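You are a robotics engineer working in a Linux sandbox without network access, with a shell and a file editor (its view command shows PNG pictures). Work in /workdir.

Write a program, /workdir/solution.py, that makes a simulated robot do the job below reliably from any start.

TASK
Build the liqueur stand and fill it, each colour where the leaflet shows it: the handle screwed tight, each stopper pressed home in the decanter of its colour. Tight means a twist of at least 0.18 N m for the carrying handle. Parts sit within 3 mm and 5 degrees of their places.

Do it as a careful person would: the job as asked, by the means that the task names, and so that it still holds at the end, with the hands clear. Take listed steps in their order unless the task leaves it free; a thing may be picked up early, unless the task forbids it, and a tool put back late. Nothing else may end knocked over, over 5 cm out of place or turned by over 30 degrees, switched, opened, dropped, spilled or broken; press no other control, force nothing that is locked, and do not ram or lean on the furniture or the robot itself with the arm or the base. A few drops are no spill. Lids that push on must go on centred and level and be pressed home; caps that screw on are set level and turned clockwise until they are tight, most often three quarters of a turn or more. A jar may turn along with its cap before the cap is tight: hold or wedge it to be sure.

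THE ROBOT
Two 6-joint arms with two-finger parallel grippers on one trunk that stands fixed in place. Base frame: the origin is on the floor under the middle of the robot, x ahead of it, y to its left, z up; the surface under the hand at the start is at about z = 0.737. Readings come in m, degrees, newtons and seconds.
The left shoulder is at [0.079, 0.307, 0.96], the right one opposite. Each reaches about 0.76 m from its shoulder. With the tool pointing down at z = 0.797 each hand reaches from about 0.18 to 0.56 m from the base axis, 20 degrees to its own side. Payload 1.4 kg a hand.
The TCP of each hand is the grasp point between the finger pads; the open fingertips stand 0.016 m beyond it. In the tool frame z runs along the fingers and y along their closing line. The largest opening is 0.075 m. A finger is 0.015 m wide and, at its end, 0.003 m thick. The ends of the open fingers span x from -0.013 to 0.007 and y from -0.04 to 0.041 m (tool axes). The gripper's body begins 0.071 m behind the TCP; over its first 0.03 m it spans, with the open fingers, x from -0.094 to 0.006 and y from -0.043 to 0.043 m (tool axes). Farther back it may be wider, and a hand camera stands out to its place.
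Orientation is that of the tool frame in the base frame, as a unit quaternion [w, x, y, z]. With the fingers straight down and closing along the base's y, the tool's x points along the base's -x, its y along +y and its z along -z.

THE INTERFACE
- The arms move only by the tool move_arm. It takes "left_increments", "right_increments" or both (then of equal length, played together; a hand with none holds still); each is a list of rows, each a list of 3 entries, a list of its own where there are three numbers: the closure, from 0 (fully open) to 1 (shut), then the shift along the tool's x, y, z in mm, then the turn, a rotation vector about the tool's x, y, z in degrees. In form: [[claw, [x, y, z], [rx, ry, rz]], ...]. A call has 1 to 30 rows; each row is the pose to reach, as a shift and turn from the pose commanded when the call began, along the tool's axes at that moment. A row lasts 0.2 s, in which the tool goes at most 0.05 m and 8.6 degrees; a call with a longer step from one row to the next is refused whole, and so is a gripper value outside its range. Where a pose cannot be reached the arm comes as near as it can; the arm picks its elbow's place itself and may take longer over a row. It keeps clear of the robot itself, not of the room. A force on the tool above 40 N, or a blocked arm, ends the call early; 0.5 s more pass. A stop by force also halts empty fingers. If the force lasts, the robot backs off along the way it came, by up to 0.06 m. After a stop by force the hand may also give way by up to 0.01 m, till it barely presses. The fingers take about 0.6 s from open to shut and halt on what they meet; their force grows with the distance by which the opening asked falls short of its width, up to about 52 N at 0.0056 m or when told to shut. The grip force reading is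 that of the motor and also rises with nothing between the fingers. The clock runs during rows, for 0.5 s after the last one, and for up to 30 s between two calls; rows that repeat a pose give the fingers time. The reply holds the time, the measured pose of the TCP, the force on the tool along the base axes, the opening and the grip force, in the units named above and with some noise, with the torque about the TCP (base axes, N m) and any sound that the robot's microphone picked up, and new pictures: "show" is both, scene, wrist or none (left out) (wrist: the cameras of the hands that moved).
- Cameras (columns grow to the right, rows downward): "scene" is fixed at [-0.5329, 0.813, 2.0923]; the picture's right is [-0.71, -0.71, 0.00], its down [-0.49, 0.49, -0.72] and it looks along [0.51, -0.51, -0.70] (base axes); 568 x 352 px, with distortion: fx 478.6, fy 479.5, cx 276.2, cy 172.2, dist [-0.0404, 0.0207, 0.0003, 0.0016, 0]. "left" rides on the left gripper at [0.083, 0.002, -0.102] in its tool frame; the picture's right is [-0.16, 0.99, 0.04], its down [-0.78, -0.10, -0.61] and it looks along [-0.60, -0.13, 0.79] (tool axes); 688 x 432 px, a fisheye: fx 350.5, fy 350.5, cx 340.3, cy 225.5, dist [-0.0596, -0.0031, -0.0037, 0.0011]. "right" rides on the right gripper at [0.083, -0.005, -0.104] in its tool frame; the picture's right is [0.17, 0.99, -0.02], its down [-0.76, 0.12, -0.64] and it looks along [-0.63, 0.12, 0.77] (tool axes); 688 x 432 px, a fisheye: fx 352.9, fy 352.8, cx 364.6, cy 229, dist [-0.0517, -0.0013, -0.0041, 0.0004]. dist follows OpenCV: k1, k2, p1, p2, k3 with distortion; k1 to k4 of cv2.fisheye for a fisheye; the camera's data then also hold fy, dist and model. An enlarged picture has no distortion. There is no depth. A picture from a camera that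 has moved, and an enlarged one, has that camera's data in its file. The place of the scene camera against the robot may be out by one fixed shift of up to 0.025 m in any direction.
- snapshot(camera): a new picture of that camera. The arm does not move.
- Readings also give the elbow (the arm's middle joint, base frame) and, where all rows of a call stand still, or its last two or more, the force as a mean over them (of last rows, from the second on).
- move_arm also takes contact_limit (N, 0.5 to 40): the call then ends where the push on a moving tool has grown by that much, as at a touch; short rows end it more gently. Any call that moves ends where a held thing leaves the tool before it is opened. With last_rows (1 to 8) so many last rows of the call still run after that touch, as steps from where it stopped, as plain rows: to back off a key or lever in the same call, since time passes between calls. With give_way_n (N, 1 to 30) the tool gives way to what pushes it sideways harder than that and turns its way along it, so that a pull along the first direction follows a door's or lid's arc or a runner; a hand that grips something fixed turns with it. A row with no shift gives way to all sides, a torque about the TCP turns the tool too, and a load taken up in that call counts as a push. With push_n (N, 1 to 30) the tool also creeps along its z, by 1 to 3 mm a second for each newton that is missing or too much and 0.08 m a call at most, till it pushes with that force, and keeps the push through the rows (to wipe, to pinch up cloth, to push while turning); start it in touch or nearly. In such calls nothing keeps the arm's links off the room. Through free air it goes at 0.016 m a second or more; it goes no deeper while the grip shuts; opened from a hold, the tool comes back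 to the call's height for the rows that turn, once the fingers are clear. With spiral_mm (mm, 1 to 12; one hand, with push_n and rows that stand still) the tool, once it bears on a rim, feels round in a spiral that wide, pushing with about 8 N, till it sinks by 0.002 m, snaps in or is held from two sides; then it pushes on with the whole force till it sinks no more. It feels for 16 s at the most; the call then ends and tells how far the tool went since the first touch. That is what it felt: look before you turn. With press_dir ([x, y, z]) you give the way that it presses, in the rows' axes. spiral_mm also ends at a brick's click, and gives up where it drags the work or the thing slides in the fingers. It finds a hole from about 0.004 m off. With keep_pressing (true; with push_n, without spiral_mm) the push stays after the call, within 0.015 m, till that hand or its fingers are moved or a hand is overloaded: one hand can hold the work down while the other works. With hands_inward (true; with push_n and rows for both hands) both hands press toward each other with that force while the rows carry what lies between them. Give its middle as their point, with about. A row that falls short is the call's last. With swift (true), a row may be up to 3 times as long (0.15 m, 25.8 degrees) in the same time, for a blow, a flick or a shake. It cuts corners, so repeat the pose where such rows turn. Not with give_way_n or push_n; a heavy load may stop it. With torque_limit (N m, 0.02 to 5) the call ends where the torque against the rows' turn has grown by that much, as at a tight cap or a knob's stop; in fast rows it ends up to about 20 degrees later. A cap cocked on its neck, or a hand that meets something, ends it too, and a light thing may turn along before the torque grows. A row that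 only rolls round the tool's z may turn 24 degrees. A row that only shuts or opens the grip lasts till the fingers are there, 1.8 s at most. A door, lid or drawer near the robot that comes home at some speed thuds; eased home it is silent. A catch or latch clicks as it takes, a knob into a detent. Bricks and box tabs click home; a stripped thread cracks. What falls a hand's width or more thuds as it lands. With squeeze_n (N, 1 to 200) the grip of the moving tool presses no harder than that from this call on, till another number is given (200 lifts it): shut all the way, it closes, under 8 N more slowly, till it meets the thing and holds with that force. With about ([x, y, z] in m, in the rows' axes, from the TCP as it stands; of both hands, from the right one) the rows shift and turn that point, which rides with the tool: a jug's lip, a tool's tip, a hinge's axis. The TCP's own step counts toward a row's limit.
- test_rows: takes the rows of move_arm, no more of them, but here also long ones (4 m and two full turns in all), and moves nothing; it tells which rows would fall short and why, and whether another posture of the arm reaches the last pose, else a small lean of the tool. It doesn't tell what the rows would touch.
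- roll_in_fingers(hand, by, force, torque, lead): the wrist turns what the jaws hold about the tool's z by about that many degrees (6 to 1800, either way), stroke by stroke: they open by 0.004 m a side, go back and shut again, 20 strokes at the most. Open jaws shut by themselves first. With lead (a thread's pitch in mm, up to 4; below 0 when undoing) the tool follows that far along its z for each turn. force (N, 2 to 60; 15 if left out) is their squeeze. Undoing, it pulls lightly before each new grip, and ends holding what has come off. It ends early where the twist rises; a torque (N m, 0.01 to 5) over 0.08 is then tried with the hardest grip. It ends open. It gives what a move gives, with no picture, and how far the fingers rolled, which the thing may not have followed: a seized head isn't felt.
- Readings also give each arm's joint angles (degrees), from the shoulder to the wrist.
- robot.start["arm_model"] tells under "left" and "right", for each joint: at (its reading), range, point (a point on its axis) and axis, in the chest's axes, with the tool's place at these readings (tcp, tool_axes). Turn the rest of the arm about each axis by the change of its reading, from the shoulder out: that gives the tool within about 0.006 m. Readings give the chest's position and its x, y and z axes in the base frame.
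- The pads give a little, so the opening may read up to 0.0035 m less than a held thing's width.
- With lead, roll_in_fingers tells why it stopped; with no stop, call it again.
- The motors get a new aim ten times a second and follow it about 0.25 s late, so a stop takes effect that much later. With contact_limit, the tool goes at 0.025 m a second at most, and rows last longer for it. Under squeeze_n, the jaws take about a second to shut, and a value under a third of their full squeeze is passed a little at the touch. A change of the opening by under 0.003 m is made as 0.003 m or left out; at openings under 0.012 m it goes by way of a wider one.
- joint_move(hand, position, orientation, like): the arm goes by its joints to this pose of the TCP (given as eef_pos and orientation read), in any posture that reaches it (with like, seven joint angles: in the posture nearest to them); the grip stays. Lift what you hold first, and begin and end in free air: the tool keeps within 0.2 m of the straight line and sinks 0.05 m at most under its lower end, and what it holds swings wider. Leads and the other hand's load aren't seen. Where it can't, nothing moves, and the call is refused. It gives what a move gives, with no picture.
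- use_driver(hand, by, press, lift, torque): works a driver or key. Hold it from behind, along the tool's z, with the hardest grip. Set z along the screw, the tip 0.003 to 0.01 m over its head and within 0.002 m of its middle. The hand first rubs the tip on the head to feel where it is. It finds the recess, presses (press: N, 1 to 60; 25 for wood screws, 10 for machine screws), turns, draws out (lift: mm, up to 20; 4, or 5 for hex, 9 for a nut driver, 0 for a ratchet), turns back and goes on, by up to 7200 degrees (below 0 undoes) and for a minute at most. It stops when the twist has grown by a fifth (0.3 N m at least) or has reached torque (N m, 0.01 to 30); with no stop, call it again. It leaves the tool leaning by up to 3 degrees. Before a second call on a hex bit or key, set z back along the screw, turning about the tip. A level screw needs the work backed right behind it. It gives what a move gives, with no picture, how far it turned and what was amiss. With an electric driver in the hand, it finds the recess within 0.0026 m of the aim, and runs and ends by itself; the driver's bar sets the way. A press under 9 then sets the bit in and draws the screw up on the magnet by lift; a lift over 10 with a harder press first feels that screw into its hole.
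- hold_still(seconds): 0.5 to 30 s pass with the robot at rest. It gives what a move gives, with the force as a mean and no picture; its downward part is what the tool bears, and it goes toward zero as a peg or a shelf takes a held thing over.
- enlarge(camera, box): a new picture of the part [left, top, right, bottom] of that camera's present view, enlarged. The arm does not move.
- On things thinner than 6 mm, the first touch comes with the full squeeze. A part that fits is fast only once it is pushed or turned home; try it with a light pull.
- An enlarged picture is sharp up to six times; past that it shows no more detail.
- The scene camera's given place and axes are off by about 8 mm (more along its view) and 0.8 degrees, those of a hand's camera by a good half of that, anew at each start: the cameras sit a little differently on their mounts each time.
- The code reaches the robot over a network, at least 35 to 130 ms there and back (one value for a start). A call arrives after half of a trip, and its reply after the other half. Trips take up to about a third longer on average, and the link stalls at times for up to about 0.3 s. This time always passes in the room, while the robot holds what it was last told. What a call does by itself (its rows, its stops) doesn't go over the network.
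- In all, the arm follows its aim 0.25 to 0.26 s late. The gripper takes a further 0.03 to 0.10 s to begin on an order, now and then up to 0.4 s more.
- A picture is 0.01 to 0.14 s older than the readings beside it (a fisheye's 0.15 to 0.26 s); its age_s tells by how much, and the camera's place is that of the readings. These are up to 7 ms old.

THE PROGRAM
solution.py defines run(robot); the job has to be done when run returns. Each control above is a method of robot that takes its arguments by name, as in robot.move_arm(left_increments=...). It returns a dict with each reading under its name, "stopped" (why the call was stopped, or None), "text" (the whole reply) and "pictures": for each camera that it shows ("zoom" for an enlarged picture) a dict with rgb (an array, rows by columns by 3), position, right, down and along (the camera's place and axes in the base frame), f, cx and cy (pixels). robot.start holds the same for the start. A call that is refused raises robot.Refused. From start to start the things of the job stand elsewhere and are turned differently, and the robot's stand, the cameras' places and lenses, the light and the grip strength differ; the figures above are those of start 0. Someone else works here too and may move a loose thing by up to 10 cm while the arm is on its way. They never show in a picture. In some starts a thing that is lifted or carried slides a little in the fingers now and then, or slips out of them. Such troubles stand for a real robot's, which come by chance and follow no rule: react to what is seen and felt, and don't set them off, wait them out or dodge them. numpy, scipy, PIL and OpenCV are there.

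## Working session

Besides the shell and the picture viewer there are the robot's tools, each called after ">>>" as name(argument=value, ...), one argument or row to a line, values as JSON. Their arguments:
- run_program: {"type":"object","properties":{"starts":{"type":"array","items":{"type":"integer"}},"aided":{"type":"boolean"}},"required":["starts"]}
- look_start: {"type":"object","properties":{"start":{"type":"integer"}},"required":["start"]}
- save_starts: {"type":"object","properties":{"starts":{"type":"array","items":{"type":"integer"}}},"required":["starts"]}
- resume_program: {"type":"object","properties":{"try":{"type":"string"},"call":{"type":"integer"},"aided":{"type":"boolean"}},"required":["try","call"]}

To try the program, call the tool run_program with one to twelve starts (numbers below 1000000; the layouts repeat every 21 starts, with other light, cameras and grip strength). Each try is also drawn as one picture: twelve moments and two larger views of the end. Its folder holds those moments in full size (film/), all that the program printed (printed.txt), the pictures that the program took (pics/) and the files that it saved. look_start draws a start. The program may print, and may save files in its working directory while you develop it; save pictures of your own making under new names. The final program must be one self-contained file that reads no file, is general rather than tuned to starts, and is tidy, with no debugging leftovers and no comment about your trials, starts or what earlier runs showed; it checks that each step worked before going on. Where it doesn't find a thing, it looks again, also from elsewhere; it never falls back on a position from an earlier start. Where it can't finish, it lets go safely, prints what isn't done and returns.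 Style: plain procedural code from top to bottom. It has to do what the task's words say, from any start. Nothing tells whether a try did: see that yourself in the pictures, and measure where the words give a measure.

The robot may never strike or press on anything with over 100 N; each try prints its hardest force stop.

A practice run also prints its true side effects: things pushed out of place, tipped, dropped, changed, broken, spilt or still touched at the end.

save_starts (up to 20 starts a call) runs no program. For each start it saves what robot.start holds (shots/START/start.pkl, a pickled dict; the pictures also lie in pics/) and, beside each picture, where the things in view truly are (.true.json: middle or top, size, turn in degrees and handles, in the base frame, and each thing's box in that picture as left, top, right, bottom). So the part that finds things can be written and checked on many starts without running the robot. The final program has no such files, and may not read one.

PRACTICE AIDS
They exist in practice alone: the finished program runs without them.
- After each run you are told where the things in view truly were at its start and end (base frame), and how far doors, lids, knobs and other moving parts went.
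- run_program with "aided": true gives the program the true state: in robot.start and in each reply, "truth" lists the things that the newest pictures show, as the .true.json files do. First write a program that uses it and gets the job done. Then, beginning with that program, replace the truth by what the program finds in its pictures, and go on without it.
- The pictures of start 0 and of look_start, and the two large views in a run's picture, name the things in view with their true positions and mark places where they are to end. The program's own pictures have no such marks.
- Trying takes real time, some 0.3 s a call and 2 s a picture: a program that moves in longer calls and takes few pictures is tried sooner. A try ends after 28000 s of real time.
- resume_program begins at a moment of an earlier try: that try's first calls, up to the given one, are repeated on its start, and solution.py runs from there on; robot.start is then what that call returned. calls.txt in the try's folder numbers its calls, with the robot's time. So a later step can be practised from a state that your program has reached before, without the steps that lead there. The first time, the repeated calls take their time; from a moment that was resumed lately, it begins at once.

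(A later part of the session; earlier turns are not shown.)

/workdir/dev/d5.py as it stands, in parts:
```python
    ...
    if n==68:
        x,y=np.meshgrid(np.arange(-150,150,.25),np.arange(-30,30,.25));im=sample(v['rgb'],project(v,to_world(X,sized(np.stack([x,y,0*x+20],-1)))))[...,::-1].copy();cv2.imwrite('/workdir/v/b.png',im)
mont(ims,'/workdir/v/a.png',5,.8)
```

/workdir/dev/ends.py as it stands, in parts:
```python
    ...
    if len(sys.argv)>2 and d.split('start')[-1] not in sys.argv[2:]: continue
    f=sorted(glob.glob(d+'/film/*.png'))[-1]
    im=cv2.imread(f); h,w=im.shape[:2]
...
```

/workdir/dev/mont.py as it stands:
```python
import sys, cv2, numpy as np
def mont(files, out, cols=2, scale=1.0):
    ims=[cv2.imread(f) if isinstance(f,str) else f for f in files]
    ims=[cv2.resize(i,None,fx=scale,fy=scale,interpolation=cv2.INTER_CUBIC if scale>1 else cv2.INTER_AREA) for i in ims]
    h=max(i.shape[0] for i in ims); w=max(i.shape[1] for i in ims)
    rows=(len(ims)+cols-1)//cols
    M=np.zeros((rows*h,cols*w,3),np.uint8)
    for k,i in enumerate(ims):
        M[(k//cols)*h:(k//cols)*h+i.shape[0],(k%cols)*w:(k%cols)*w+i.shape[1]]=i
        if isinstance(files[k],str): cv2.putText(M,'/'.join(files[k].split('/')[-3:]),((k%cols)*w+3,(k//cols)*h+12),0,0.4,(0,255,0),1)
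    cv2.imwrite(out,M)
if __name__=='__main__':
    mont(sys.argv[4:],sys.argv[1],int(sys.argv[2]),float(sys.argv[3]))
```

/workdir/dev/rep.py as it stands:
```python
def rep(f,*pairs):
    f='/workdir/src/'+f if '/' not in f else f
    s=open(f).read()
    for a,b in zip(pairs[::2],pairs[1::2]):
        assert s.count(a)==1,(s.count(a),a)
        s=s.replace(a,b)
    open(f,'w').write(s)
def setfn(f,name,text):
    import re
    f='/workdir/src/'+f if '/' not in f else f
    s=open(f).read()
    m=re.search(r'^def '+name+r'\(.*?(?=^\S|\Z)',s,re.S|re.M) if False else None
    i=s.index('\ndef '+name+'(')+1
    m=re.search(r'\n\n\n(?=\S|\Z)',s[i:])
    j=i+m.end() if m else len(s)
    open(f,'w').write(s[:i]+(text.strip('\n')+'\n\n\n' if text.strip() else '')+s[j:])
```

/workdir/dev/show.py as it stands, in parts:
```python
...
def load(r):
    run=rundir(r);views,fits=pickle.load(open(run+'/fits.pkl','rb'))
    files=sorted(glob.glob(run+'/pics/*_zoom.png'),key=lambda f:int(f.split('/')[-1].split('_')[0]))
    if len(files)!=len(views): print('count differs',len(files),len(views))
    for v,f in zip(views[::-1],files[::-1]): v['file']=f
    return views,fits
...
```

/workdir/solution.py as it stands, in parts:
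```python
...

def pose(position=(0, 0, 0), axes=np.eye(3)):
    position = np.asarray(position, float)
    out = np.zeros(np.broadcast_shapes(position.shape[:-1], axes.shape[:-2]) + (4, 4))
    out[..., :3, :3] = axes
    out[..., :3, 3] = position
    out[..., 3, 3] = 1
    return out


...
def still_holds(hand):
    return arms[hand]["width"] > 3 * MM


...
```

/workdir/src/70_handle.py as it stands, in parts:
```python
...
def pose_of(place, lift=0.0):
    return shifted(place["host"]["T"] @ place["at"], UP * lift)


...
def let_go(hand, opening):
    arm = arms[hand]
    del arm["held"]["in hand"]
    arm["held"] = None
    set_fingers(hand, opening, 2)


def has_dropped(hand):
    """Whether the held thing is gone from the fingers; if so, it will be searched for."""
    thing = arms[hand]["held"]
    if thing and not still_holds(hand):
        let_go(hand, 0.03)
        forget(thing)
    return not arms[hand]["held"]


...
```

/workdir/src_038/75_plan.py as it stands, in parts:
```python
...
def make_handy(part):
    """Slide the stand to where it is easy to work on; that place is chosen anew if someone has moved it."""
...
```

View /workdir/v/a.png

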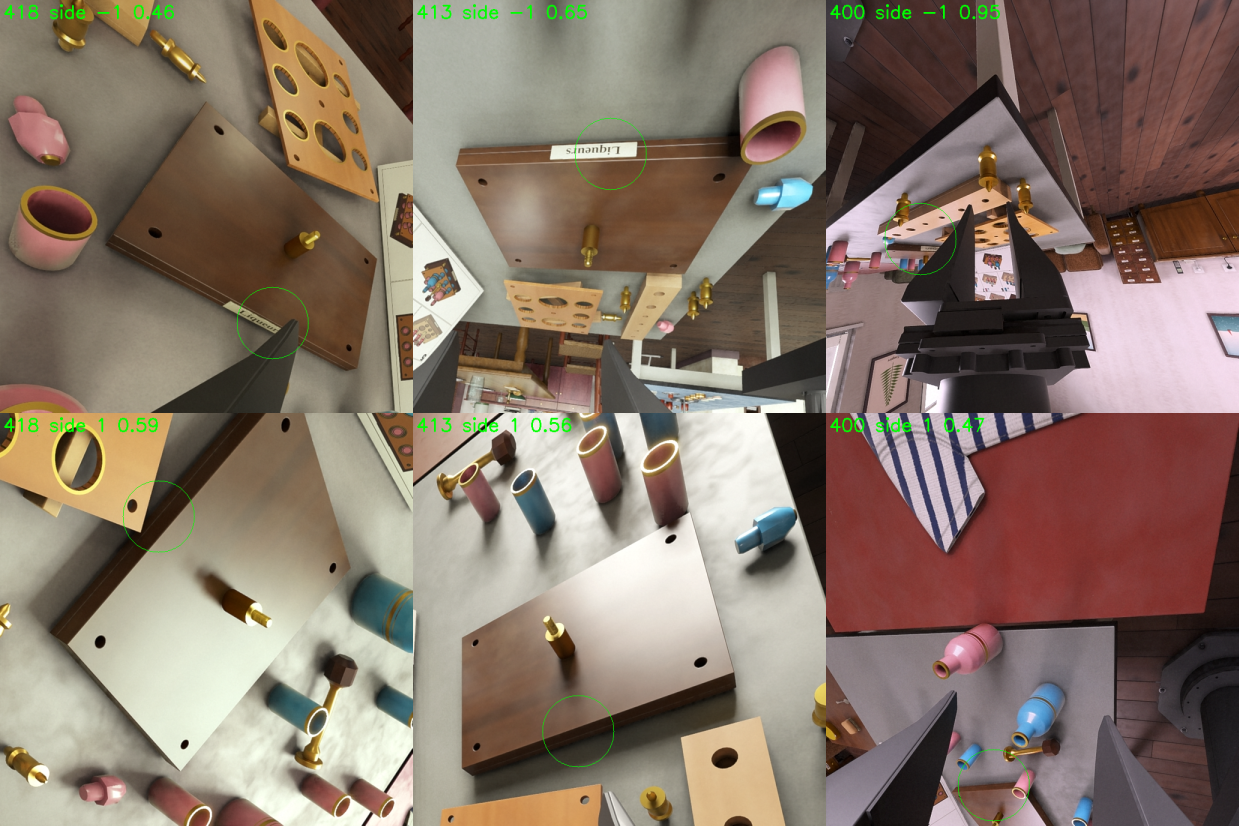

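```bash
cd /workdir; cat src/80_fasten.py; grep -n "def best_fit" -A42 src/50_find.py | cut -d- -f2- | cut -c1-170; grep -n '"T"\] = \|update(.*T=' src/*.py | cut -c1-190
```

```text
# ---------------------------------------------------------------- screwing the handle tight

KNOB_HEIGHT = 104
KNOB_OPENING = 0.046
TIGHT_TORQUE = 0.36
LAST_TURN = 15 * DEG


def best_stroke(handle):
    """The hand, its first pose and its clockwise angle for the easiest long turn of the knob."""
    grips, step, best = plain_grips("handle"), 7.5 * DEG, (np.inf, None, None, 0)
    for hand, grip in itertools.product(SIDE, grips["T"][grips["cost"] < 0.29]):
        tools = pose(handle["T"][:3, 3], about(2, -step * np.arange(48))) @ grip
        cost = np.tile(rate_tools(hand, tools, np.full(48, KNOB_OPENING), handle, handle["T"], 0.035), 2)
        for first, count in itertools.product(range(48), range(5, 25)):
            total = cost[first:first + count + 1].max() + 36 / (count - 2)
            if total < best[0]:
                best = (total, hand, tools[first], count * step - LAST_TURN)
    return best[1:]


def swing(hand, start, knob, angles, **options):
    """Take the tool clockwise round the upright through the knob, from pose start through the angles."""
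    return play(hand, joints_for(hand, pose(knob, about(2, -angles)) @ pose(-knob) @ start), **options)


def handle_gap(hand, handle, plate):
    """How far the handle's foot is above the plate, or None if the handle isn't seen on its stud."""
    for doubt in (2.5, 4.5, 8):
        measure_host(hand, plate)
        found = best_fit(look_at(hand, handle), handle, (1, 1, 15, 0.7 * doubt, 0.7 * doubt, 3), doubt * MM)
        if matches(found, 0.4):
            handle["T"] = found["T"]
            return handle["T"][2, 3] - plate["T"][2, 3] - height_of("plate")
    return None


def tighten(hand, knob, idle):
    """Turn on in small steps until the twist shows that the handle is tight. Returns the greatest twist."""
    start, twist = tool_at(hand, arms[hand]["aim"]), 0.0
    for angle in np.linspace(0, LAST_TURN, 7)[1:]:
        if twist < TIGHT_TORQUE:
            swing(hand, start, knob, np.array([angle - DEG, angle, angle]))
            twist = max(twist, arms[hand]["torque"][2] - idle)
    return twist


def screw_in(handle, plate):
    """Turn the handle down its stud, stroke by stroke. Tells whether it ended tight."""
    hand, tool, span = best_stroke(handle)
    if not hand:
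        return False
    arm, idle, tight = arms[hand], [], False
    park(OTHER[hand])
    arm["opening"] = KNOB_OPENING
    pinch = to_local(tool, handle["T"][:3, 3] + UP * sized(KNOB_HEIGHT))
    if not travel(hand, joints_for(hand, shifted(tool, UP * 0.035))):
        return False
    for _ in range(int(2700 * DEG / span)):
        gap = handle_gap(hand, handle, plate)
        if gap is None or (tight and gap < 1.5 * MM):
            break
        knob = np.append(plate["T"][:2, 3], handle["T"][2, 3] + sized(KNOB_HEIGHT))
        tool = shifted(tool, knob - to_world(tool, pinch))
        if not settle(hand, tool):
            break
        shut_on(hand, 2 * radius_of("handle"))
        pressed, angles = shifted(tool, -UP * 3 * MM), np.linspace(0, span, int(span / (4 * DEG)) + 2)
        stopped = swing(hand, pressed, knob, angles[1:], torque_limit=0.22)
        if stopped:
            tight = tighten(hand, knob, np.median(idle or [0.05])) > 0.24
        else:
            idle.append(arm["torque"][2])
        set_fingers(hand, KNOB_OPENING, 2)
        turned = -turn_vector(tool_at(hand, arm["aim"])[:3, :3] @ tool[:3, :3].T)[2]
        swing(hand, tool, knob, np.linspace(turned, 0, int(abs(turned) / (7 * DEG)) + 2))
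    rise(hand)
    if gap is None:
        sits_in(hand, handle, handle["place"])
    return tight and gap is not None and gap < 1.5 * MM


def fasten_handle(stud):
    """Set the handle on its stud and screw it tight, fetching it again if it falls off. Tells whether that worked."""
    handle = None
    for _ in range(3):
        handle = handle if is_known(handle) else bring("handle", stud)
        if not handle or screw_in(handle, stud["host"]):
            return bool(handle)
    return False


# ---------------------------------------------------------------- pressing a stopper home

FIRM_PUSH = 32
FINGER_CORNER = np.array([6, 0, 14.5]) * MM


def pressing_move(stopper):
    """The pose of shut fingers just over a stopper's top from which a push straight down bends the wrist least."""
    tilts, moves = np.arange(4, 53, 4) * DEG, []
    over_top = pose(UP * (height_of("stopper") + 3 * MM), about(1, np.pi - tilts)) @ pose(-FINGER_CORNER)
    grips = {"T": over_top, "width": 0 * tilts, "opening": 0 * tilts}
    for hand in SIDE:
        cost, tools = rate_grips(hand, stopper, stopper["T"], grips)
        q = joints_for(hand, tools)
        aims = pushing_down(q, FIRM_PUSH)
        cost += 5 * length(aims - q) + 20 * np.maximum(2 * DEG - leeway(aims), 0)
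        i = np.argmin(cost)
        moves.append(dict(some_grips(grips, i), cost=cost[i], hand=hand, thing=stopper, tool=tools[i]))
    return cheapest(moves)


def push_down(hand):
    """Set the fingertips on what is just below them and push ever harder, until it snaps in or bears a firm push."""
    arm, snaps = arms[hand], world["snaps"]
    glide(hand, shifted(tool_at(hand, arm["aim"]), -UP * 5 * MM), 0.1)
    start = arm["aim"]
    for force in range(4, 50, 3):
        aim = pushing_down(start, force)
        if leeway(aim) < 0 or play(hand, np.linspace(arm["aim"], aim, 3)[1:]):
            break
        if world["snaps"] > snaps or arm["force"][2] > FIRM_PUSH:
            break
    play(hand, paced(np.linspace(arm["aim"], start, 20), 0.4))


def press_home(neck):
    """Put its stopper into a decanter's neck and press on its top until it snaps home. Tells whether that worked."""
    stopper, snaps = None, world["snaps"]
    for _ in range(5):
        stopper = stopper if is_known(stopper) else bring("stopper", neck)
        move = pressing_move(stopper) if stopper else NO_MOVE
        if np.isinf(move["cost"]):
            break
        if grasp(move):
            push_down(move["hand"])
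            rise(move["hand"])
        if sits_in(move["hand"], stopper, neck) and world["snaps"] > snaps:
            return True
        world["failures"].append((move["hand"], move["tool"]))
    return False


150:def best_fit(view, thing, spread, doubt, axes=np.eye(3), flip=False, shifts=None):
    """Fit a thing from several first guesses: turned if eight-sided, end for end, or moved by each of the shifts."""
    if not view:
        return None
    before, fits = thing["T"], []
    starts = before @ pose(axes=about(2, DEG * np.array([0, 15, 30] if thing["kind"] in EIGHT_SIDED else [0])))
    if flip:
        starts = np.vstack([starts, starts @ pose(UP * height_of(thing["kind"]), about(0, np.pi))])
    if shifts is not None:
        starts = shifted(before, shifts)
    sharp = view["f"] / length(view["T"][:3, 3] - middle_of(thing)) > 2500
    for reaches in SHARP_REACHES if sharp else SHARP_REACHES[-1:]:
        for T in starts:
            found = fit(view, thing, spread, doubt, reaches, axes, T)
            fits.append(found and dict(found, match=found["match"] - 0.03 * (T[:3, 2] @ before[:3, 2] < 0)))
        if matches(best_of(fits), 0.62):
            break
    return best_of(fits)


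def resting_fit(view, thing, doubt, flip=False):
    """Fit a thing that stands or lies; the more level the view, the more it may tell of the height."""
    twist = (0.3, 0.3, 15) if upright(thing) else (15, 0.4, 10)
    level = 1 - abs(unit(view["T"][:3, 3] - middle_of(thing))[2]) if view else 0
    spread = twist + (doubt / MM, doubt / MM, 1 + 0.6 * doubt / MM * level ** 2)
    return best_fit(view, thing, spread, doubt, level_axes(thing), flip and not upright(thing))


def slab_fit(view, part, doubt):
    """Fit the base or the plate. From close by only a good guess leads to it, so other depths and heights are tried."""
    spread, best = (0.2, 0.2, 0.4 * doubt / MM, doubt / MM, doubt / MM, 1.2), None
    for height in np.array([0, 2.5, -2.5, 5, -5, 8, -8]) * MM:
        if not view or matches(best, 0.6) or abs(height) > 1.3 * doubt:
            break
        depths = np.outer([0, -doubt, doubt], unit((view["fingers"][0]["T"] - view["T"])[:3, 3]))
        found = best_fit(view, part, spread, doubt, shifts=depths + UP * height)
        if not best or (matches(found, best["match"] + 0.05) and found["count"] > 150):
            best = found
    return best


def guesses(view, sort, middle, radius):
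    """Things of one sort that a picture seems to show besides the known ones, the likeliest first."""
src/32_calibrate.py:54:        thing["T"] = poses[kind][0]
src/40_move.py:21:            arm["held"]["T"] = tool_pose(hand) @ arm["held"]["in hand"]
src/40_move.py:150:    view.update(T=tool @ camera_mount(view["hand"]), fingers=[{"kind": "fingers", "T": tool, "opening": view["width"]}])
src/55_survey.py:46:        thing["T"] = found["T"]
src/55_survey.py:199:    base["T"] = base["T"] @ pose(axes=about(2, np.pi * (votes < 0)))
src/70_handle.py:32:        thing["T"] = tool @ pose(axes=about(1, swing * DEG)) @ thing["in hand"]
src/70_handle.py:40:    thing["T"] = tool @ thing["in hand"]
src/70_handle.py:47:            thing["T"] = pose(moved[:3, 3], about(2, yaw_of(moved)))
src/70_handle.py:57:        found["T"] = before @ nudge(step) @ inverse(found["centre"])
src/70_handle.py:78:        host["T"] = pose_of(host["place"])
src/70_handle.py:235:            thing["T"] = start
src/75_plan.py:329:            thing.update(mounted=True, place=place, T=carried(kind, thing["T"], pose_of(place)) @ thing["T"])
src/80_fasten.py:33:            handle["T"] = found["T"]
```

```bash
cd /workdir/dev; cat mk.sh; cat x7.py | head -60; ls ../shots | wc -l; ls ../shots | sort -n | tr '\n' ' '; python3 - <<'EOF'
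import json,glob
f=sorted(glob.glob('/workdir/shots/0/pics/*scene.true.json'))[0]
d=json.load(open(f))
print(json.dumps(d)[:1800])
EOF
```

```text
#!/bin/sh
cd /workdir; cat src/*.py dev/shim.py "$@" > solution.py; python3 -m py_compile solution.py && wc -l solution.py
_swing,_gap=swing,handle_gap
def swing(h,*a,**k):
    r=_swing(h,*a,**k);log('  swing',round(np.degrees(a[2][-1])),arms[h]['force'],arms[h]['torque'],arms[h]['width']);return r
def handle_gap(h,H,p):
    DEV['fitlog']=0;r=_gap(h,H,p);DEV['fitlog']=1;log('  gap',r and round(r*1000,2),_short(p['T']),round(np.degrees(yaw_of(p['T'])),1));return r

_gb,_play=get_bearings,play
def play(h,*a,**k):
    r=_play(h,*a,**k);A=arms[h]
    if sys._getframe(1).f_code.co_name in('push_down','drag'): log('  push',tool_pose(h)[:3,3]*1000,np.degrees(tool_pose(h)[2,:2]),np.degrees(A['q']-A['aim']).round(1),A['force'],A['torque'])
    return r
def get_bearings():
    DEV['fitlog']=0;base,plan=_gb();inventory();log(plan);checkpoint('bearings');DEV['fitlog']=1
    return base,plan
def main(robot):
    _run(robot);checkpoint('end')
    r=robot.snapshot(camera='scene');pickle.dump((robot.start.get('truth'),r.get('truth')),open('truth.pkl','wb'))
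28
0 1 2 3 4 5 6 7 8 9 10 11 12 13 14 15 16 17 18 19 20 21 22 26 35 42 1000 54321 {"time_s": 0.0, "things": [{"name": "liqueur stand base", "centre": [0.467, -0.036, 0.771], "size": [0.243, 0.173, 0.067], "yaw": -89.0, "tilt": 0, "foot_top_z": [0.737, 0.804], "box": [226, 156, 287, 205]}, {"name": "brass pillar", "centre": [0.402, 0.407, 0.761], "size": [0.016, 0.016, 0.048], "yaw": -72.0, "tilt": 0, "foot_top_z": [0.737, 0.785], "box": [162, 253, 169, 263]}, {"name": "brass pillar", "centre": [0.289, 0.084, 0.761], "size": [0.016, 0.016, 0.048], "yaw": 51.0, "tilt": 0, "foot_top_z": [0.737, 0.785], "box": [255, 219, 260, 228]}, {"name": "brass pillar", "centre": [0.328, 0.021, 0.761], "size": [0.016, 0.016, 0.048], "yaw": -171.0, "tilt": 0, "foot_top_z": [0.737, 0.785], "box": [261, 204, 265, 213]}, {"name": "brass pillar", "centre": [0.307, -0.105, 0.761], "size": [0.016, 0.016, 0.048], "yaw": -133.0, "tilt": 0, "foot_top_z": [0.737, 0.785], "box": [289, 189, 294, 198]}, {"name": "gallery plate", "centre": [0.509, 0.263, 0.76], "size": [0.229, 0.161, 0.005], "yaw": 103.0, "tilt": 0, "foot_top_z": [0.758, 0.763], "box": [142, 189, 217, 249]}, {"name": "opaline glass", "centre": [0.408, -0.342, 0.765], "size": [0.03, 0.03, 0.056], "yaw": 113.0, "tilt": 0, "foot_top_z": [0.737, 0.793], "box": [309, 143, 317, 156]}, {"name": "opaline glass", "centre": [0.365, -0.295, 0.765], "size": [0.03, 0.03, 0.056], "yaw": 34.0, "tilt": 0, "foot_top_z": [0.737, 0.793], "box": [309, 154, 318, 169]}, {"name": "opaline glass", "centre": [0.621, -0.451, 0.765], "size": [0.03, 0.03, 0.056], "yaw": -155.0, "tilt": 0, "foot_top_z": [0.737, 0.793], "box": [290, 116, 297, 124]}, {"name": "opaline glass", "centre": [0.332, -0.371, 0.765], "size": [0.03, 0.03, 0.056], "yaw": -56.0, "tilt": 0, "foot_top_z":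 [0.737, 0.793], "box": [328, 149, 336, 163]}, {"name": "opaline glass"
```

```bash
cd /workdir; cat src/32_calibrate.py | sed -n 1,60p; grep -n "refine_arms\|recalibrate\|calibrate(" src/*.py | cut -c1-150; ls runs/039_start400/pics | head -8; grep -n "def lay_plate" -A12 src/90_run.py
```

```text
# ---------------------------------------------------------------- learning the arms' errors

def note_sighting(view, thing, found):
    """Keep where a picture showed the base, with the weight that it deserves."""
    X = found["X"] @ found["centre"]
    back = inverse(X)
    carry = np.block([[back[:3, :3], np.zeros((3, 3))], [np.cross(back[:3, 3], back[:3, :3].T).T, back[:3, :3]]])
    shake = carry * np.repeat([0.05 * DEG, 0.25 * MM], 3)
    doubt = np.linalg.inv(found["info"] + np.eye(6)) + shake @ shake.T
    world["sightings"].append({"hand": view["hand"], "q": view["q"], "drift": view["drift"], "thing": thing, "X": X,
                               "scale": world["scale"], "weight": np.linalg.inv(np.linalg.cholesky(doubt))})


def adjust_arms():
    """Find the arms' errors, the set's size and the poses that explain all sightings best."""
    sightings = world["sightings"]
    things = {s["thing"]["kind"]: s["thing"] for s in sightings}
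    size = USUAL_ERRORS.size

    def unpack(x):
        errors = {hand: USUAL_ERRORS + x[:, i * size:(i + 1) * size].reshape(-1, 5, 6) * ERROR_SPREAD
                  for i, hand in enumerate(SIDE)}
        scale = 1 + 0.05 * x[:, -1]
        places = x[:, 2 * size:-1].reshape(len(x), -1, 4) * 0.1
        return errors, scale, {kind: pose(t["T"][:3, 3] + places[:, i, :3], about(2, yaw_of(t["T"]) + places[:, i, 3]))
                               for i, (kind, t) in enumerate(things.items())}

    def misses(x):
        errors, scale, poses = unpack(x)
        out = []
        for s in sightings:
            hand = s["hand"]
            camera = true_frames(hand, errors[hand], s["q"], s["drift"])[-1] @ arms[hand]["mount"] @ nudge(errors[hand][:, 4])
            centre = pose(np.mean(bounds(s["thing"]), axis=0) * scale[:, None] / world["scale"])
            seen = pose(s["X"][:3, 3] * scale[:, None] / s["scale"], s["X"][:3, :3])
            out.append(as_nudge(inverse(camera @ seen) @ poses[s["thing"]["kind"]] @ centre) @ s["weight"].T)
        for hand, arm in arms.items():
            if "fingers" in arm:
                miss = as_nudge(arm["mount"] @ nudge(errors[hand][:, 4]) @ arm["fingers"])
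                out.append(miss / [1, 1, 1, MM, 0.25 * MM, MM])
        return np.stack(out, axis=1)

    x = np.concatenate([((arms[hand]["errors"] - USUAL_ERRORS) / np.maximum(ERROR_SPREAD, 1e-9)).ravel() for hand in SIDE]
                       + [np.zeros(4 * len(things)), [(world["scale"] - 1) / 0.05]])
    for tolerance in (1e4, 1e4, 20, 6, 4, 4):
        values = misses(x + 1e-5 * np.eye(len(x) + 1, len(x), -1))
        trust = (1 + (length(values[0]) / tolerance) ** 2)[:, None] ** -0.5
        J = ((values[1:] - values[0]) * trust / 1e-5).reshape(len(x), -1)
        x = x - np.linalg.solve(J @ J.T + np.eye(len(x)), J @ (values[0] * trust).ravel() + x)
    errors, scale, poses = unpack(x[None])
    for hand in SIDE:
        arms[hand]["errors"] = errors[hand][0]
    for kind, thing in things.items():
        thing["T"] = poses[kind][0]
    world["scale"], world["table"] = float(scale[0]), float(poses["base"][0, 2, 3])
    return length(values[0])[:len(sightings)]


src/45_base.py:108:def calibrate(hand, base):
src/90_run.py:13:    if not (base and calibrate(hand, base) and calibrate(OTHER[hand], base)):
000_left.json
000_left.png
000_right.json
000_right.png
000_scene.json
000_scene.png
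004_zoom.json
004_zoom.png
31:def lay_plate(base):
32-    """Lay the plate on the pillars and turn the stand by it as need be. Returns the plate once it lies flat, or None."""
33-    for _ in range(3):
34-        plate = bring("plate", hole(base, (0, 0), 49.5, 66.8))
35-        if not plate:
36-            break
37-        make_handy(plate)
38-        if plate["mounted"]:
39-            return plate
40-    return None
41-
42-
43-def build():
```

```bash
cd /workdir/dev; python3 - <<'EOF'
from rep import rep
rep('/workdir/src/90_run.py','''        if not plate:
            break
        make_handy(plate)
''','''        if not plate:
            break
        # The plate is alike at both ends; the plan's spots go by the base's label, so it takes the base's front.
        plate["T"] = pose_of(plate["place"])
        make_handy(plate)
''')
EOF
grep -n "def lay_plate" -A14 ../src/90_run.py
grep -h "(-58, 56)" ../runs/0*/log.txt | sed 's/^[^{]*//' | sort | uniq -c
python3 - <<'EOF'
import glob,cv2,json,numpy as np
from mont import mont
ims=[]
for s in (403,422):
    c=[]
    for f in sorted(glob.glob(f'/workdir/runs/039_start{s}/pics/*_zoom.png')):
        im=cv2.imread(f); h=cv2.cvtColor(cv2.resize(im,(200,200),interpolation=cv2.INTER_AREA),cv2.COLOR_BGR2HSV)
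        j=json.load(open(f[:-3]+'json'))
        m=np.uint8((h[...,1]<50)&(h[...,2]>185)); n,l,st,_=cv2.connectedComponentsWithStats(1-m)
        c.append((((st[:,4]>60)&(st[:,4]<2500)).sum()*m.mean(),f))
    ims+=[f for _,f in sorted(c)[-2:]]
mont(ims,'/workdir/v/a.png',2,1.0)
EOF
```

```text
31:def lay_plate(base):
32-    """Lay the plate on the pillars and turn the stand by it as need be. Returns the plate once it lies flat, or None."""
33-    for _ in range(3):
34-        plate = bring("plate", hole(base, (0, 0), 49.5, 66.8))
35-        if not plate:
36-            break
37-        # The plate is alike at both ends; the plan's spots go by the base's label, so it takes the base's front.
38-        plate["T"] = pose_of(plate["place"])
39-        make_handy(plate)
40-        if plate["mounted"]:
41-            return plate
42-    return None
43-
44-
45-def build():
     38 {(-58, 56): 'blue', (0, 56): 'blue', (58, 56): 'blue', (-58, -56): 'pink', (0, -56): 'pink', (58, -56): 'pink', (-55, 0): 'blue', (55, 0): 'pink'}
     55 {(-58, 56): 'pink', (0, 56): 'pink', (58, 56): 'pink', (-58, -56): 'blue', (0, -56): 'blue', (58, -56): 'blue', (-55, 0): 'pink', (55, 0): 'blue'}
```

View /workdir/v/a.png

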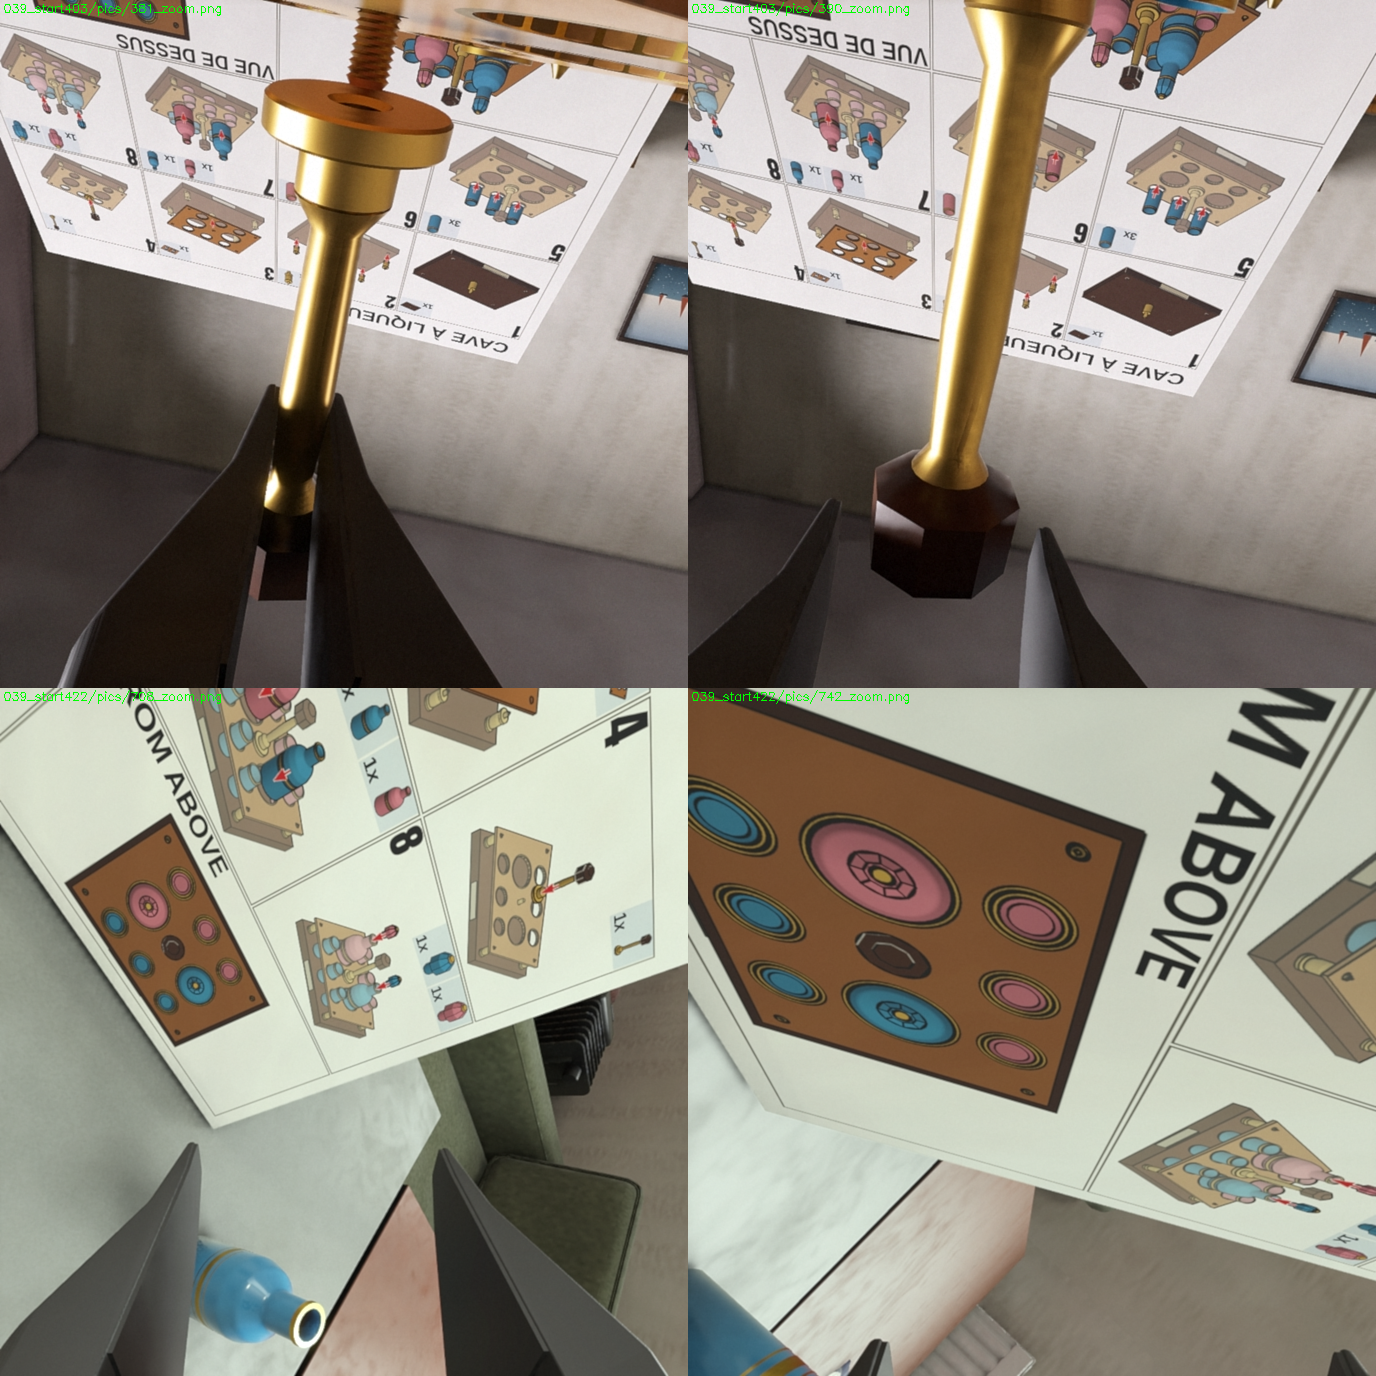

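```bash
cd /workdir/dev; grep -n "def inventory" -A14 shim.py | cut -c1-200; grep -n "(-58, 56)" -B24 ../runs/038_start343/log.txt | head -8 | cut -c1-200; python3 - <<'EOF'
import json,glob
for s in list(range(23))+[26,35,42,1000,54321]:
    d=json.load(open(sorted(glob.glob(f'/workdir/shots/{s}/pics/*scene.true.json'))[0]))
    print(s,s%21,[t['yaw'] for t in d['things'] if 'base' in t['name']],end=' | ')
EOF
```

```text
71:def inventory():
72-    for t in world['things']: log('  have',t['kind'],t.get('colour'),middle_of(t)*1000,'up' if upright(t) else 'lying',round(t.get('match',0),2))
73-_plan=plan_move
74-def plan_move(*a):
75-    t=time.process_time();m=_plan(*a)
76-    m=dict({'to':a[1]},**m)
77-    log('PLAN',a[0][0]['kind'],round(m['cost'],2),m.get('hand'),'direct' if m['to'] is a[1] else 'RELAY '+m['to']['host']['kind'],_short(m.get('tool')),m['tool'][:3,2] if 'tool' in m else '','to',_
78-_carry=carry_out
79-def carry_out(m):
80-    checkpoint('move '+m['thing']['kind']);log('MOVE',m['thing']['kind'],round(m['cost'],2),m['hand'],m['to']['host']['kind'] if 'to' in m else f"SHOVE {m['push']*1000}",_short(m['tool']),m['tool']
81-trace('find_base','calibrate','pick','lead_in','sits_in','forget','take_stock','scan','read_plan','find_front','set_aside','bring','screw_in','press_home','make_room','fetch_early','handy_pose','si
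82-_travel=travel
83-def travel(h,q):
84-    t=time.process_time();r=_travel(h,q)
85-    if not r or time.process_time()-t>5: log('  TRAVEL',h,r,f'cpu {time.process_time()-t:.0f}')
49-[  96  176.4   185]  < scan None cpu 2.4
50-[  96  176.4   185] < take_stock True cpu 14.5
51-[  96  176.4   185] > find_front base
52-[  96  176.4   185] < find_front True cpu 0.1
53-[  96  176.4   185]   have base None [ 559.08 -134.34  781.25] up 0
54-[  96  176.4   185]   have leaflet None [837.41 -24.96 894.87] up 0
55-[  96  176.4   185]   have decanter blue [ 562.27 -336.33  807.75] up 0.64
56-[  96  176.4   185]   have glass pink [ 392.84 -250.16  775.77] up 0.88
0 0 [-89.0] | 1 1 [-156.0] | 2 2 [-93.0] | 3 3 [-170.0] | 4 4 [-93.0] | 5 5 [-91.0] | 6 6 [-96.0] | 7 7 [145.0] | 8 8 [2.0] | 9 9 [-82.0] | 10 10 [-91.0] | 11 11 [37.0] | 12 12 [-103.0] | 13 13 [-87.0] | 14 14 [-2.0] | 15 15 [-87.0] | 16 16 [93.0] | 17 17 [-97.0] | 18 18 [-93.0] | 19 19 [-8.0] | 20 20 [-71.0] | 21 0 [-89.0] | 22 1 [-156.0] | 26 5 [-91.0] | 35 14 [-2.0] | 42 0 [-89.0] | 1000 13 [-87.0] | 54321 15 [-87.0] | 
```

```bash
cd /workdir/dev; grep -n "def checkpoint" -A10 shim.py | cut -c1-240; ls ../runs/038_start343 | head -30 | tr '\n' ' '
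```

```text
53:def checkpoint(name):
54-    w={k:v for k,v in world.items() if k not in('robot','views')}
55-    pickle.dump((w,{h:{k:v for k,v in a.items() if k!='lens'}|{'lens':dict(a['lens'],rgb=np.zeros((432,688,0)))} for h,a in arms.items()},DEV['n']),open(f"ck_{DEV['n']}.pkl",'wb'));log('CHECKPOINT',name,DEV['n'])
56-def restore(robot,path):
57-    w,a,n=pickle.load(open(path,'rb'));world.update({'failures':[]}|w,robot=robot);arms.update(a);DEV['n']=n
58-def finish():
59-    pickle.dump((DEV['views'],DEV['fits']),open('fits.pkl','wb'));log('END cpu',time.process_time())
60-def truth_things(tr,base):
61-    out=[]
62-    for t in tr:
63-        k=t['name'].split()[-1];th={'kind':k};a=np.radians(t['yaw'])
calls.txt ck_142.pkl ck_166.pkl ck_188.pkl ck_212.pkl ck_230.pkl ck_255.pkl ck_384.pkl ck_408.pkl ck_432.pkl ck_455.pkl ck_479.pkl ck_504.pkl ck_533.pkl ck_562.pkl ck_585.pkl ck_641.pkl ck_688.pkl ck_96.pkl film film.png fits.pkl log.txt pics printed.txt solution.py truth.pkl 
```

```bash
cd /workdir/dev; cat > fr.py <<'EOF'
"""The program's base front and plate front against the true turn, first and last checkpoint of each dev try."""
import glob,json,pickle,re,sys,numpy as np
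true={s:[t['yaw'] for t in json.load(open(sorted(glob.glob(f'/workdir/shots/{s}/pics/*scene.true.json'))[0]))['things'] if 'base' in t['name']][0] for s in range(21)}
n=bad=flipped=0
for d in sorted(glob.glob('/workdir/runs/0*_start*')):
    if int(d.split('/')[-1][:3])<int(sys.argv[1]): continue
    cks=sorted(glob.glob(d+'/ck_*.pkl'),key=lambda f:int(re.findall(r'\d+',f)[-1]))
    if len(cks)<5: continue
    s=int(d.split('start')[-1]); out=[]
    for f,kind in ((cks[0],'base'),(cks[-1],'base'),(cks[-1],'plate')):
        w=pickle.load(open(f,'rb'))[0]; t=[t for t in w['things'] if t['kind']==kind and t.get('mounted')]
        out.append(round((np.degrees(np.arctan2(t[0]['T'][1,0],t[0]['T'][0,0]))-true[s%21]+180)%360-180) if t else 0)
    n+=1; flipped+=abs(out[2])>90
    if max(map(abs,out[:2]))>90: bad+=1; print(d,out)
print(n,'tries; base front wrong',bad,'; plate front wrong',flipped)
EOF
python3 fr.py 25
```

```text
78 tries; base front wrong 0 ; plate front wrong 33
```

```bash
cd /workdir/dev; python3 - <<'EOF'
from rep import rep
rep('/workdir/src/70_handle.py','''    if thing and not still_holds(hand):
        let_go(hand, 0.03)
''','''    if thing and not still_holds(hand):
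        print(f"The {thing['kind']} has slipped out of the fingers.")
        let_go(hand, 0.03)
''')
EOF
sed -n 1,40p ../src/20_shapes.py | cut -c1-190
cat > col.py <<'EOF'
"""Colours at the eight spots in the last film frame, from the TRUE base pose: col.py run start:x,y,z,yaw ..."""
import sys,glob,cv2,json,numpy as np
from mont import mont
ims=[]
for a in sys.argv[2:]:
    s,v=a.split(':'); x,y,z,yaw=map(float,v.split(',')); d=f'/workdir/runs/{sys.argv[1]}_start{s}'
    j=json.load(open(d+'/pics/000_scene.json')); h0,w0=cv2.imread(d+'/pics/000_scene.png').shape[:2]
    im=cv2.imread(sorted(glob.glob(d+'/film/*.png'))[-1]); k=im.shape[0]/h0; c,n=np.cos(np.radians(yaw)),np.sin(np.radians(yaw))
    def px(u,v,w):
        p=np.array([x+c*u-n*v,y+n*u+c*v,z-0.034+w])-j['position']
        return np.array([p@j['right'],p@j['down']])/(p@j['along'])*j['f']*k+np.array(im.shape[1::-1])/2
    m=px(0,0,.07); r=1.05*j['f']*k*0.17/np.linalg.norm(np.array([x,y,z])-j['position']); g=160/r
    out=cv2.warpAffine(im,np.array([[g,0,160-g*m[0]],[0,g,160-g*m[1]]]),(320,320),flags=cv2.INTER_CUBIC)
    for t,p in (('F',px(0,-.12,.04)),('L',px(-.15,0,.05))):
        q=(p-m)*g+160; cv2.putText(out,t,(int(q[0])-8,int(q[1])+8),0,.8,(0,0,255),2)
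    cv2.putText(out,s,(5,20),0,.7,(0,255,0),2); ims.append(out)
plans=cv2.imread('/workdir/v/a.png'); mont(ims,'/workdir/v/b.png',5,1.0); ends=cv2.imread('/workdir/v/b.png')
cv2.imwrite('/workdir/v/b.png',cv2.resize(np.vstack([m[i:i+320] for i in range(0,len(ends),320) for m in (plans,ends)]),None,fx=.8,fy=.8,interpolation=cv2.INTER_AREA))
EOF
cd ..; cat src/*.py > solution.py; python3 -m py_compile solution.py && cp solution.py final_043.py && diff final_039.py solution.py
```

```text
# ---------------------------------------------------------------- shapes of the things
# All in mm for a set of nominal size; world["scale"] is measured on the base.

# Turned parts: (height, radius) from the foot up, and which of these corners are eight-sided.
PROFILE = {
    "pillar": [(0, 2.5), (2.2, 4), (12, 4), (12, 8.5), (15, 8.5), (17, 6.5), (21, 7.5), (30, 7.5), (34, 6.5),
               (36, 8.5), (39, 8.5), (39, 3), (44, 3), (48, 1)],
    "glass": [(0, 12.5), (3, 15), (52, 15), (56, 15), (56, 12.8)],
    "decanter": [(0, 23), (4, 26), (48, 26), (52.3, 26), (70, 26), (82, 22), (91.3, 12.1), (93, 11.3),
                 (114, 11.3), (114, 11.9), (118, 11.9), (118, 8.9)],
    "stopper": [(0, 5.5), (3, 6.9), (15, 7.3), (15, 12.5), (29, 12.5), (38, 7), (38, 4.9), (40, 3.9)],
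    "handle": [(0, 16), (4.8, 16), (5.7, 15.3), (5.7, 9), (15.7, 9), (22, 5), (60, 6), (85, 5), (90, 8),
               (95, 16), (113, 16), (119, 9)],
    "post": [(22.3, 9), (49.6, 9), (49.6, 4), (65.2, 4), (66.8, 2.9)],
    "rest": [(0, 106), (22.5, 106)],
}
EIGHT_SIDED = {"stopper": (3, 4, 5), "handle": (8, 9, 10, 11)}
GILT_BORDERS = {"glass": (2,), "decanter": (2, 3)}

# Slabs: half length, half width, thickness; and their holes: x, y, radius.
SLAB = {"base": (121.8, 86.8, 22.3), "plate": (115, 81, 5), "rack": (139, 25, 24), "tipped rack": (139, 12, 50)}
CORNERS = [(x, y) for x in (-103, 103) for y in (-68, 68)]
BACK_ROW = [(-58, 56), (0, 56), (58, 56)]
FRONT_ROW = [(-58, -56), (0, -56), (58, -56)]
MIDDLE_ROW = [(-55, 0), (55, 0)]
HOLES = {
    "base": [(x, y, 4.35) for x, y in CORNERS],
    "plate": ([(x, y, 4.0) for x, y in CORNERS] + [(0, 0, 4.8)]
              + [(x, y, 16) for x, y in BACK_ROW + FRONT_ROW] + [(x, y, 27) for x, y in MIDDLE_ROW]),
}
GILT_RING = 2.0

# The leaflet leans back from its lower edge. On it, in metres: its corners, and the plan of the stand.
SHEET = pose(axes=about(0, 60 * DEG))
SHEET_CORNERS = np.array([(-0.215, 0.003, 0), (0.215, 0.003, 0), (0.215, 0.313, 0), (-0.215, 0.313, 0)])
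PLAN = SHEET @ pose((0.103, 0.051, 0))
PLAN_SCALE = 0.397 * MM


def sized(mm):
1750a1751
>         print(f"The {thing['kind']} has slipped out of the fingers.")
2406a2408,2409
>         # The plate is alike at both ends; the plan's spots go by the base's label, so it takes the base's front.
>         plate["T"] = pose_of(plate["place"])
```

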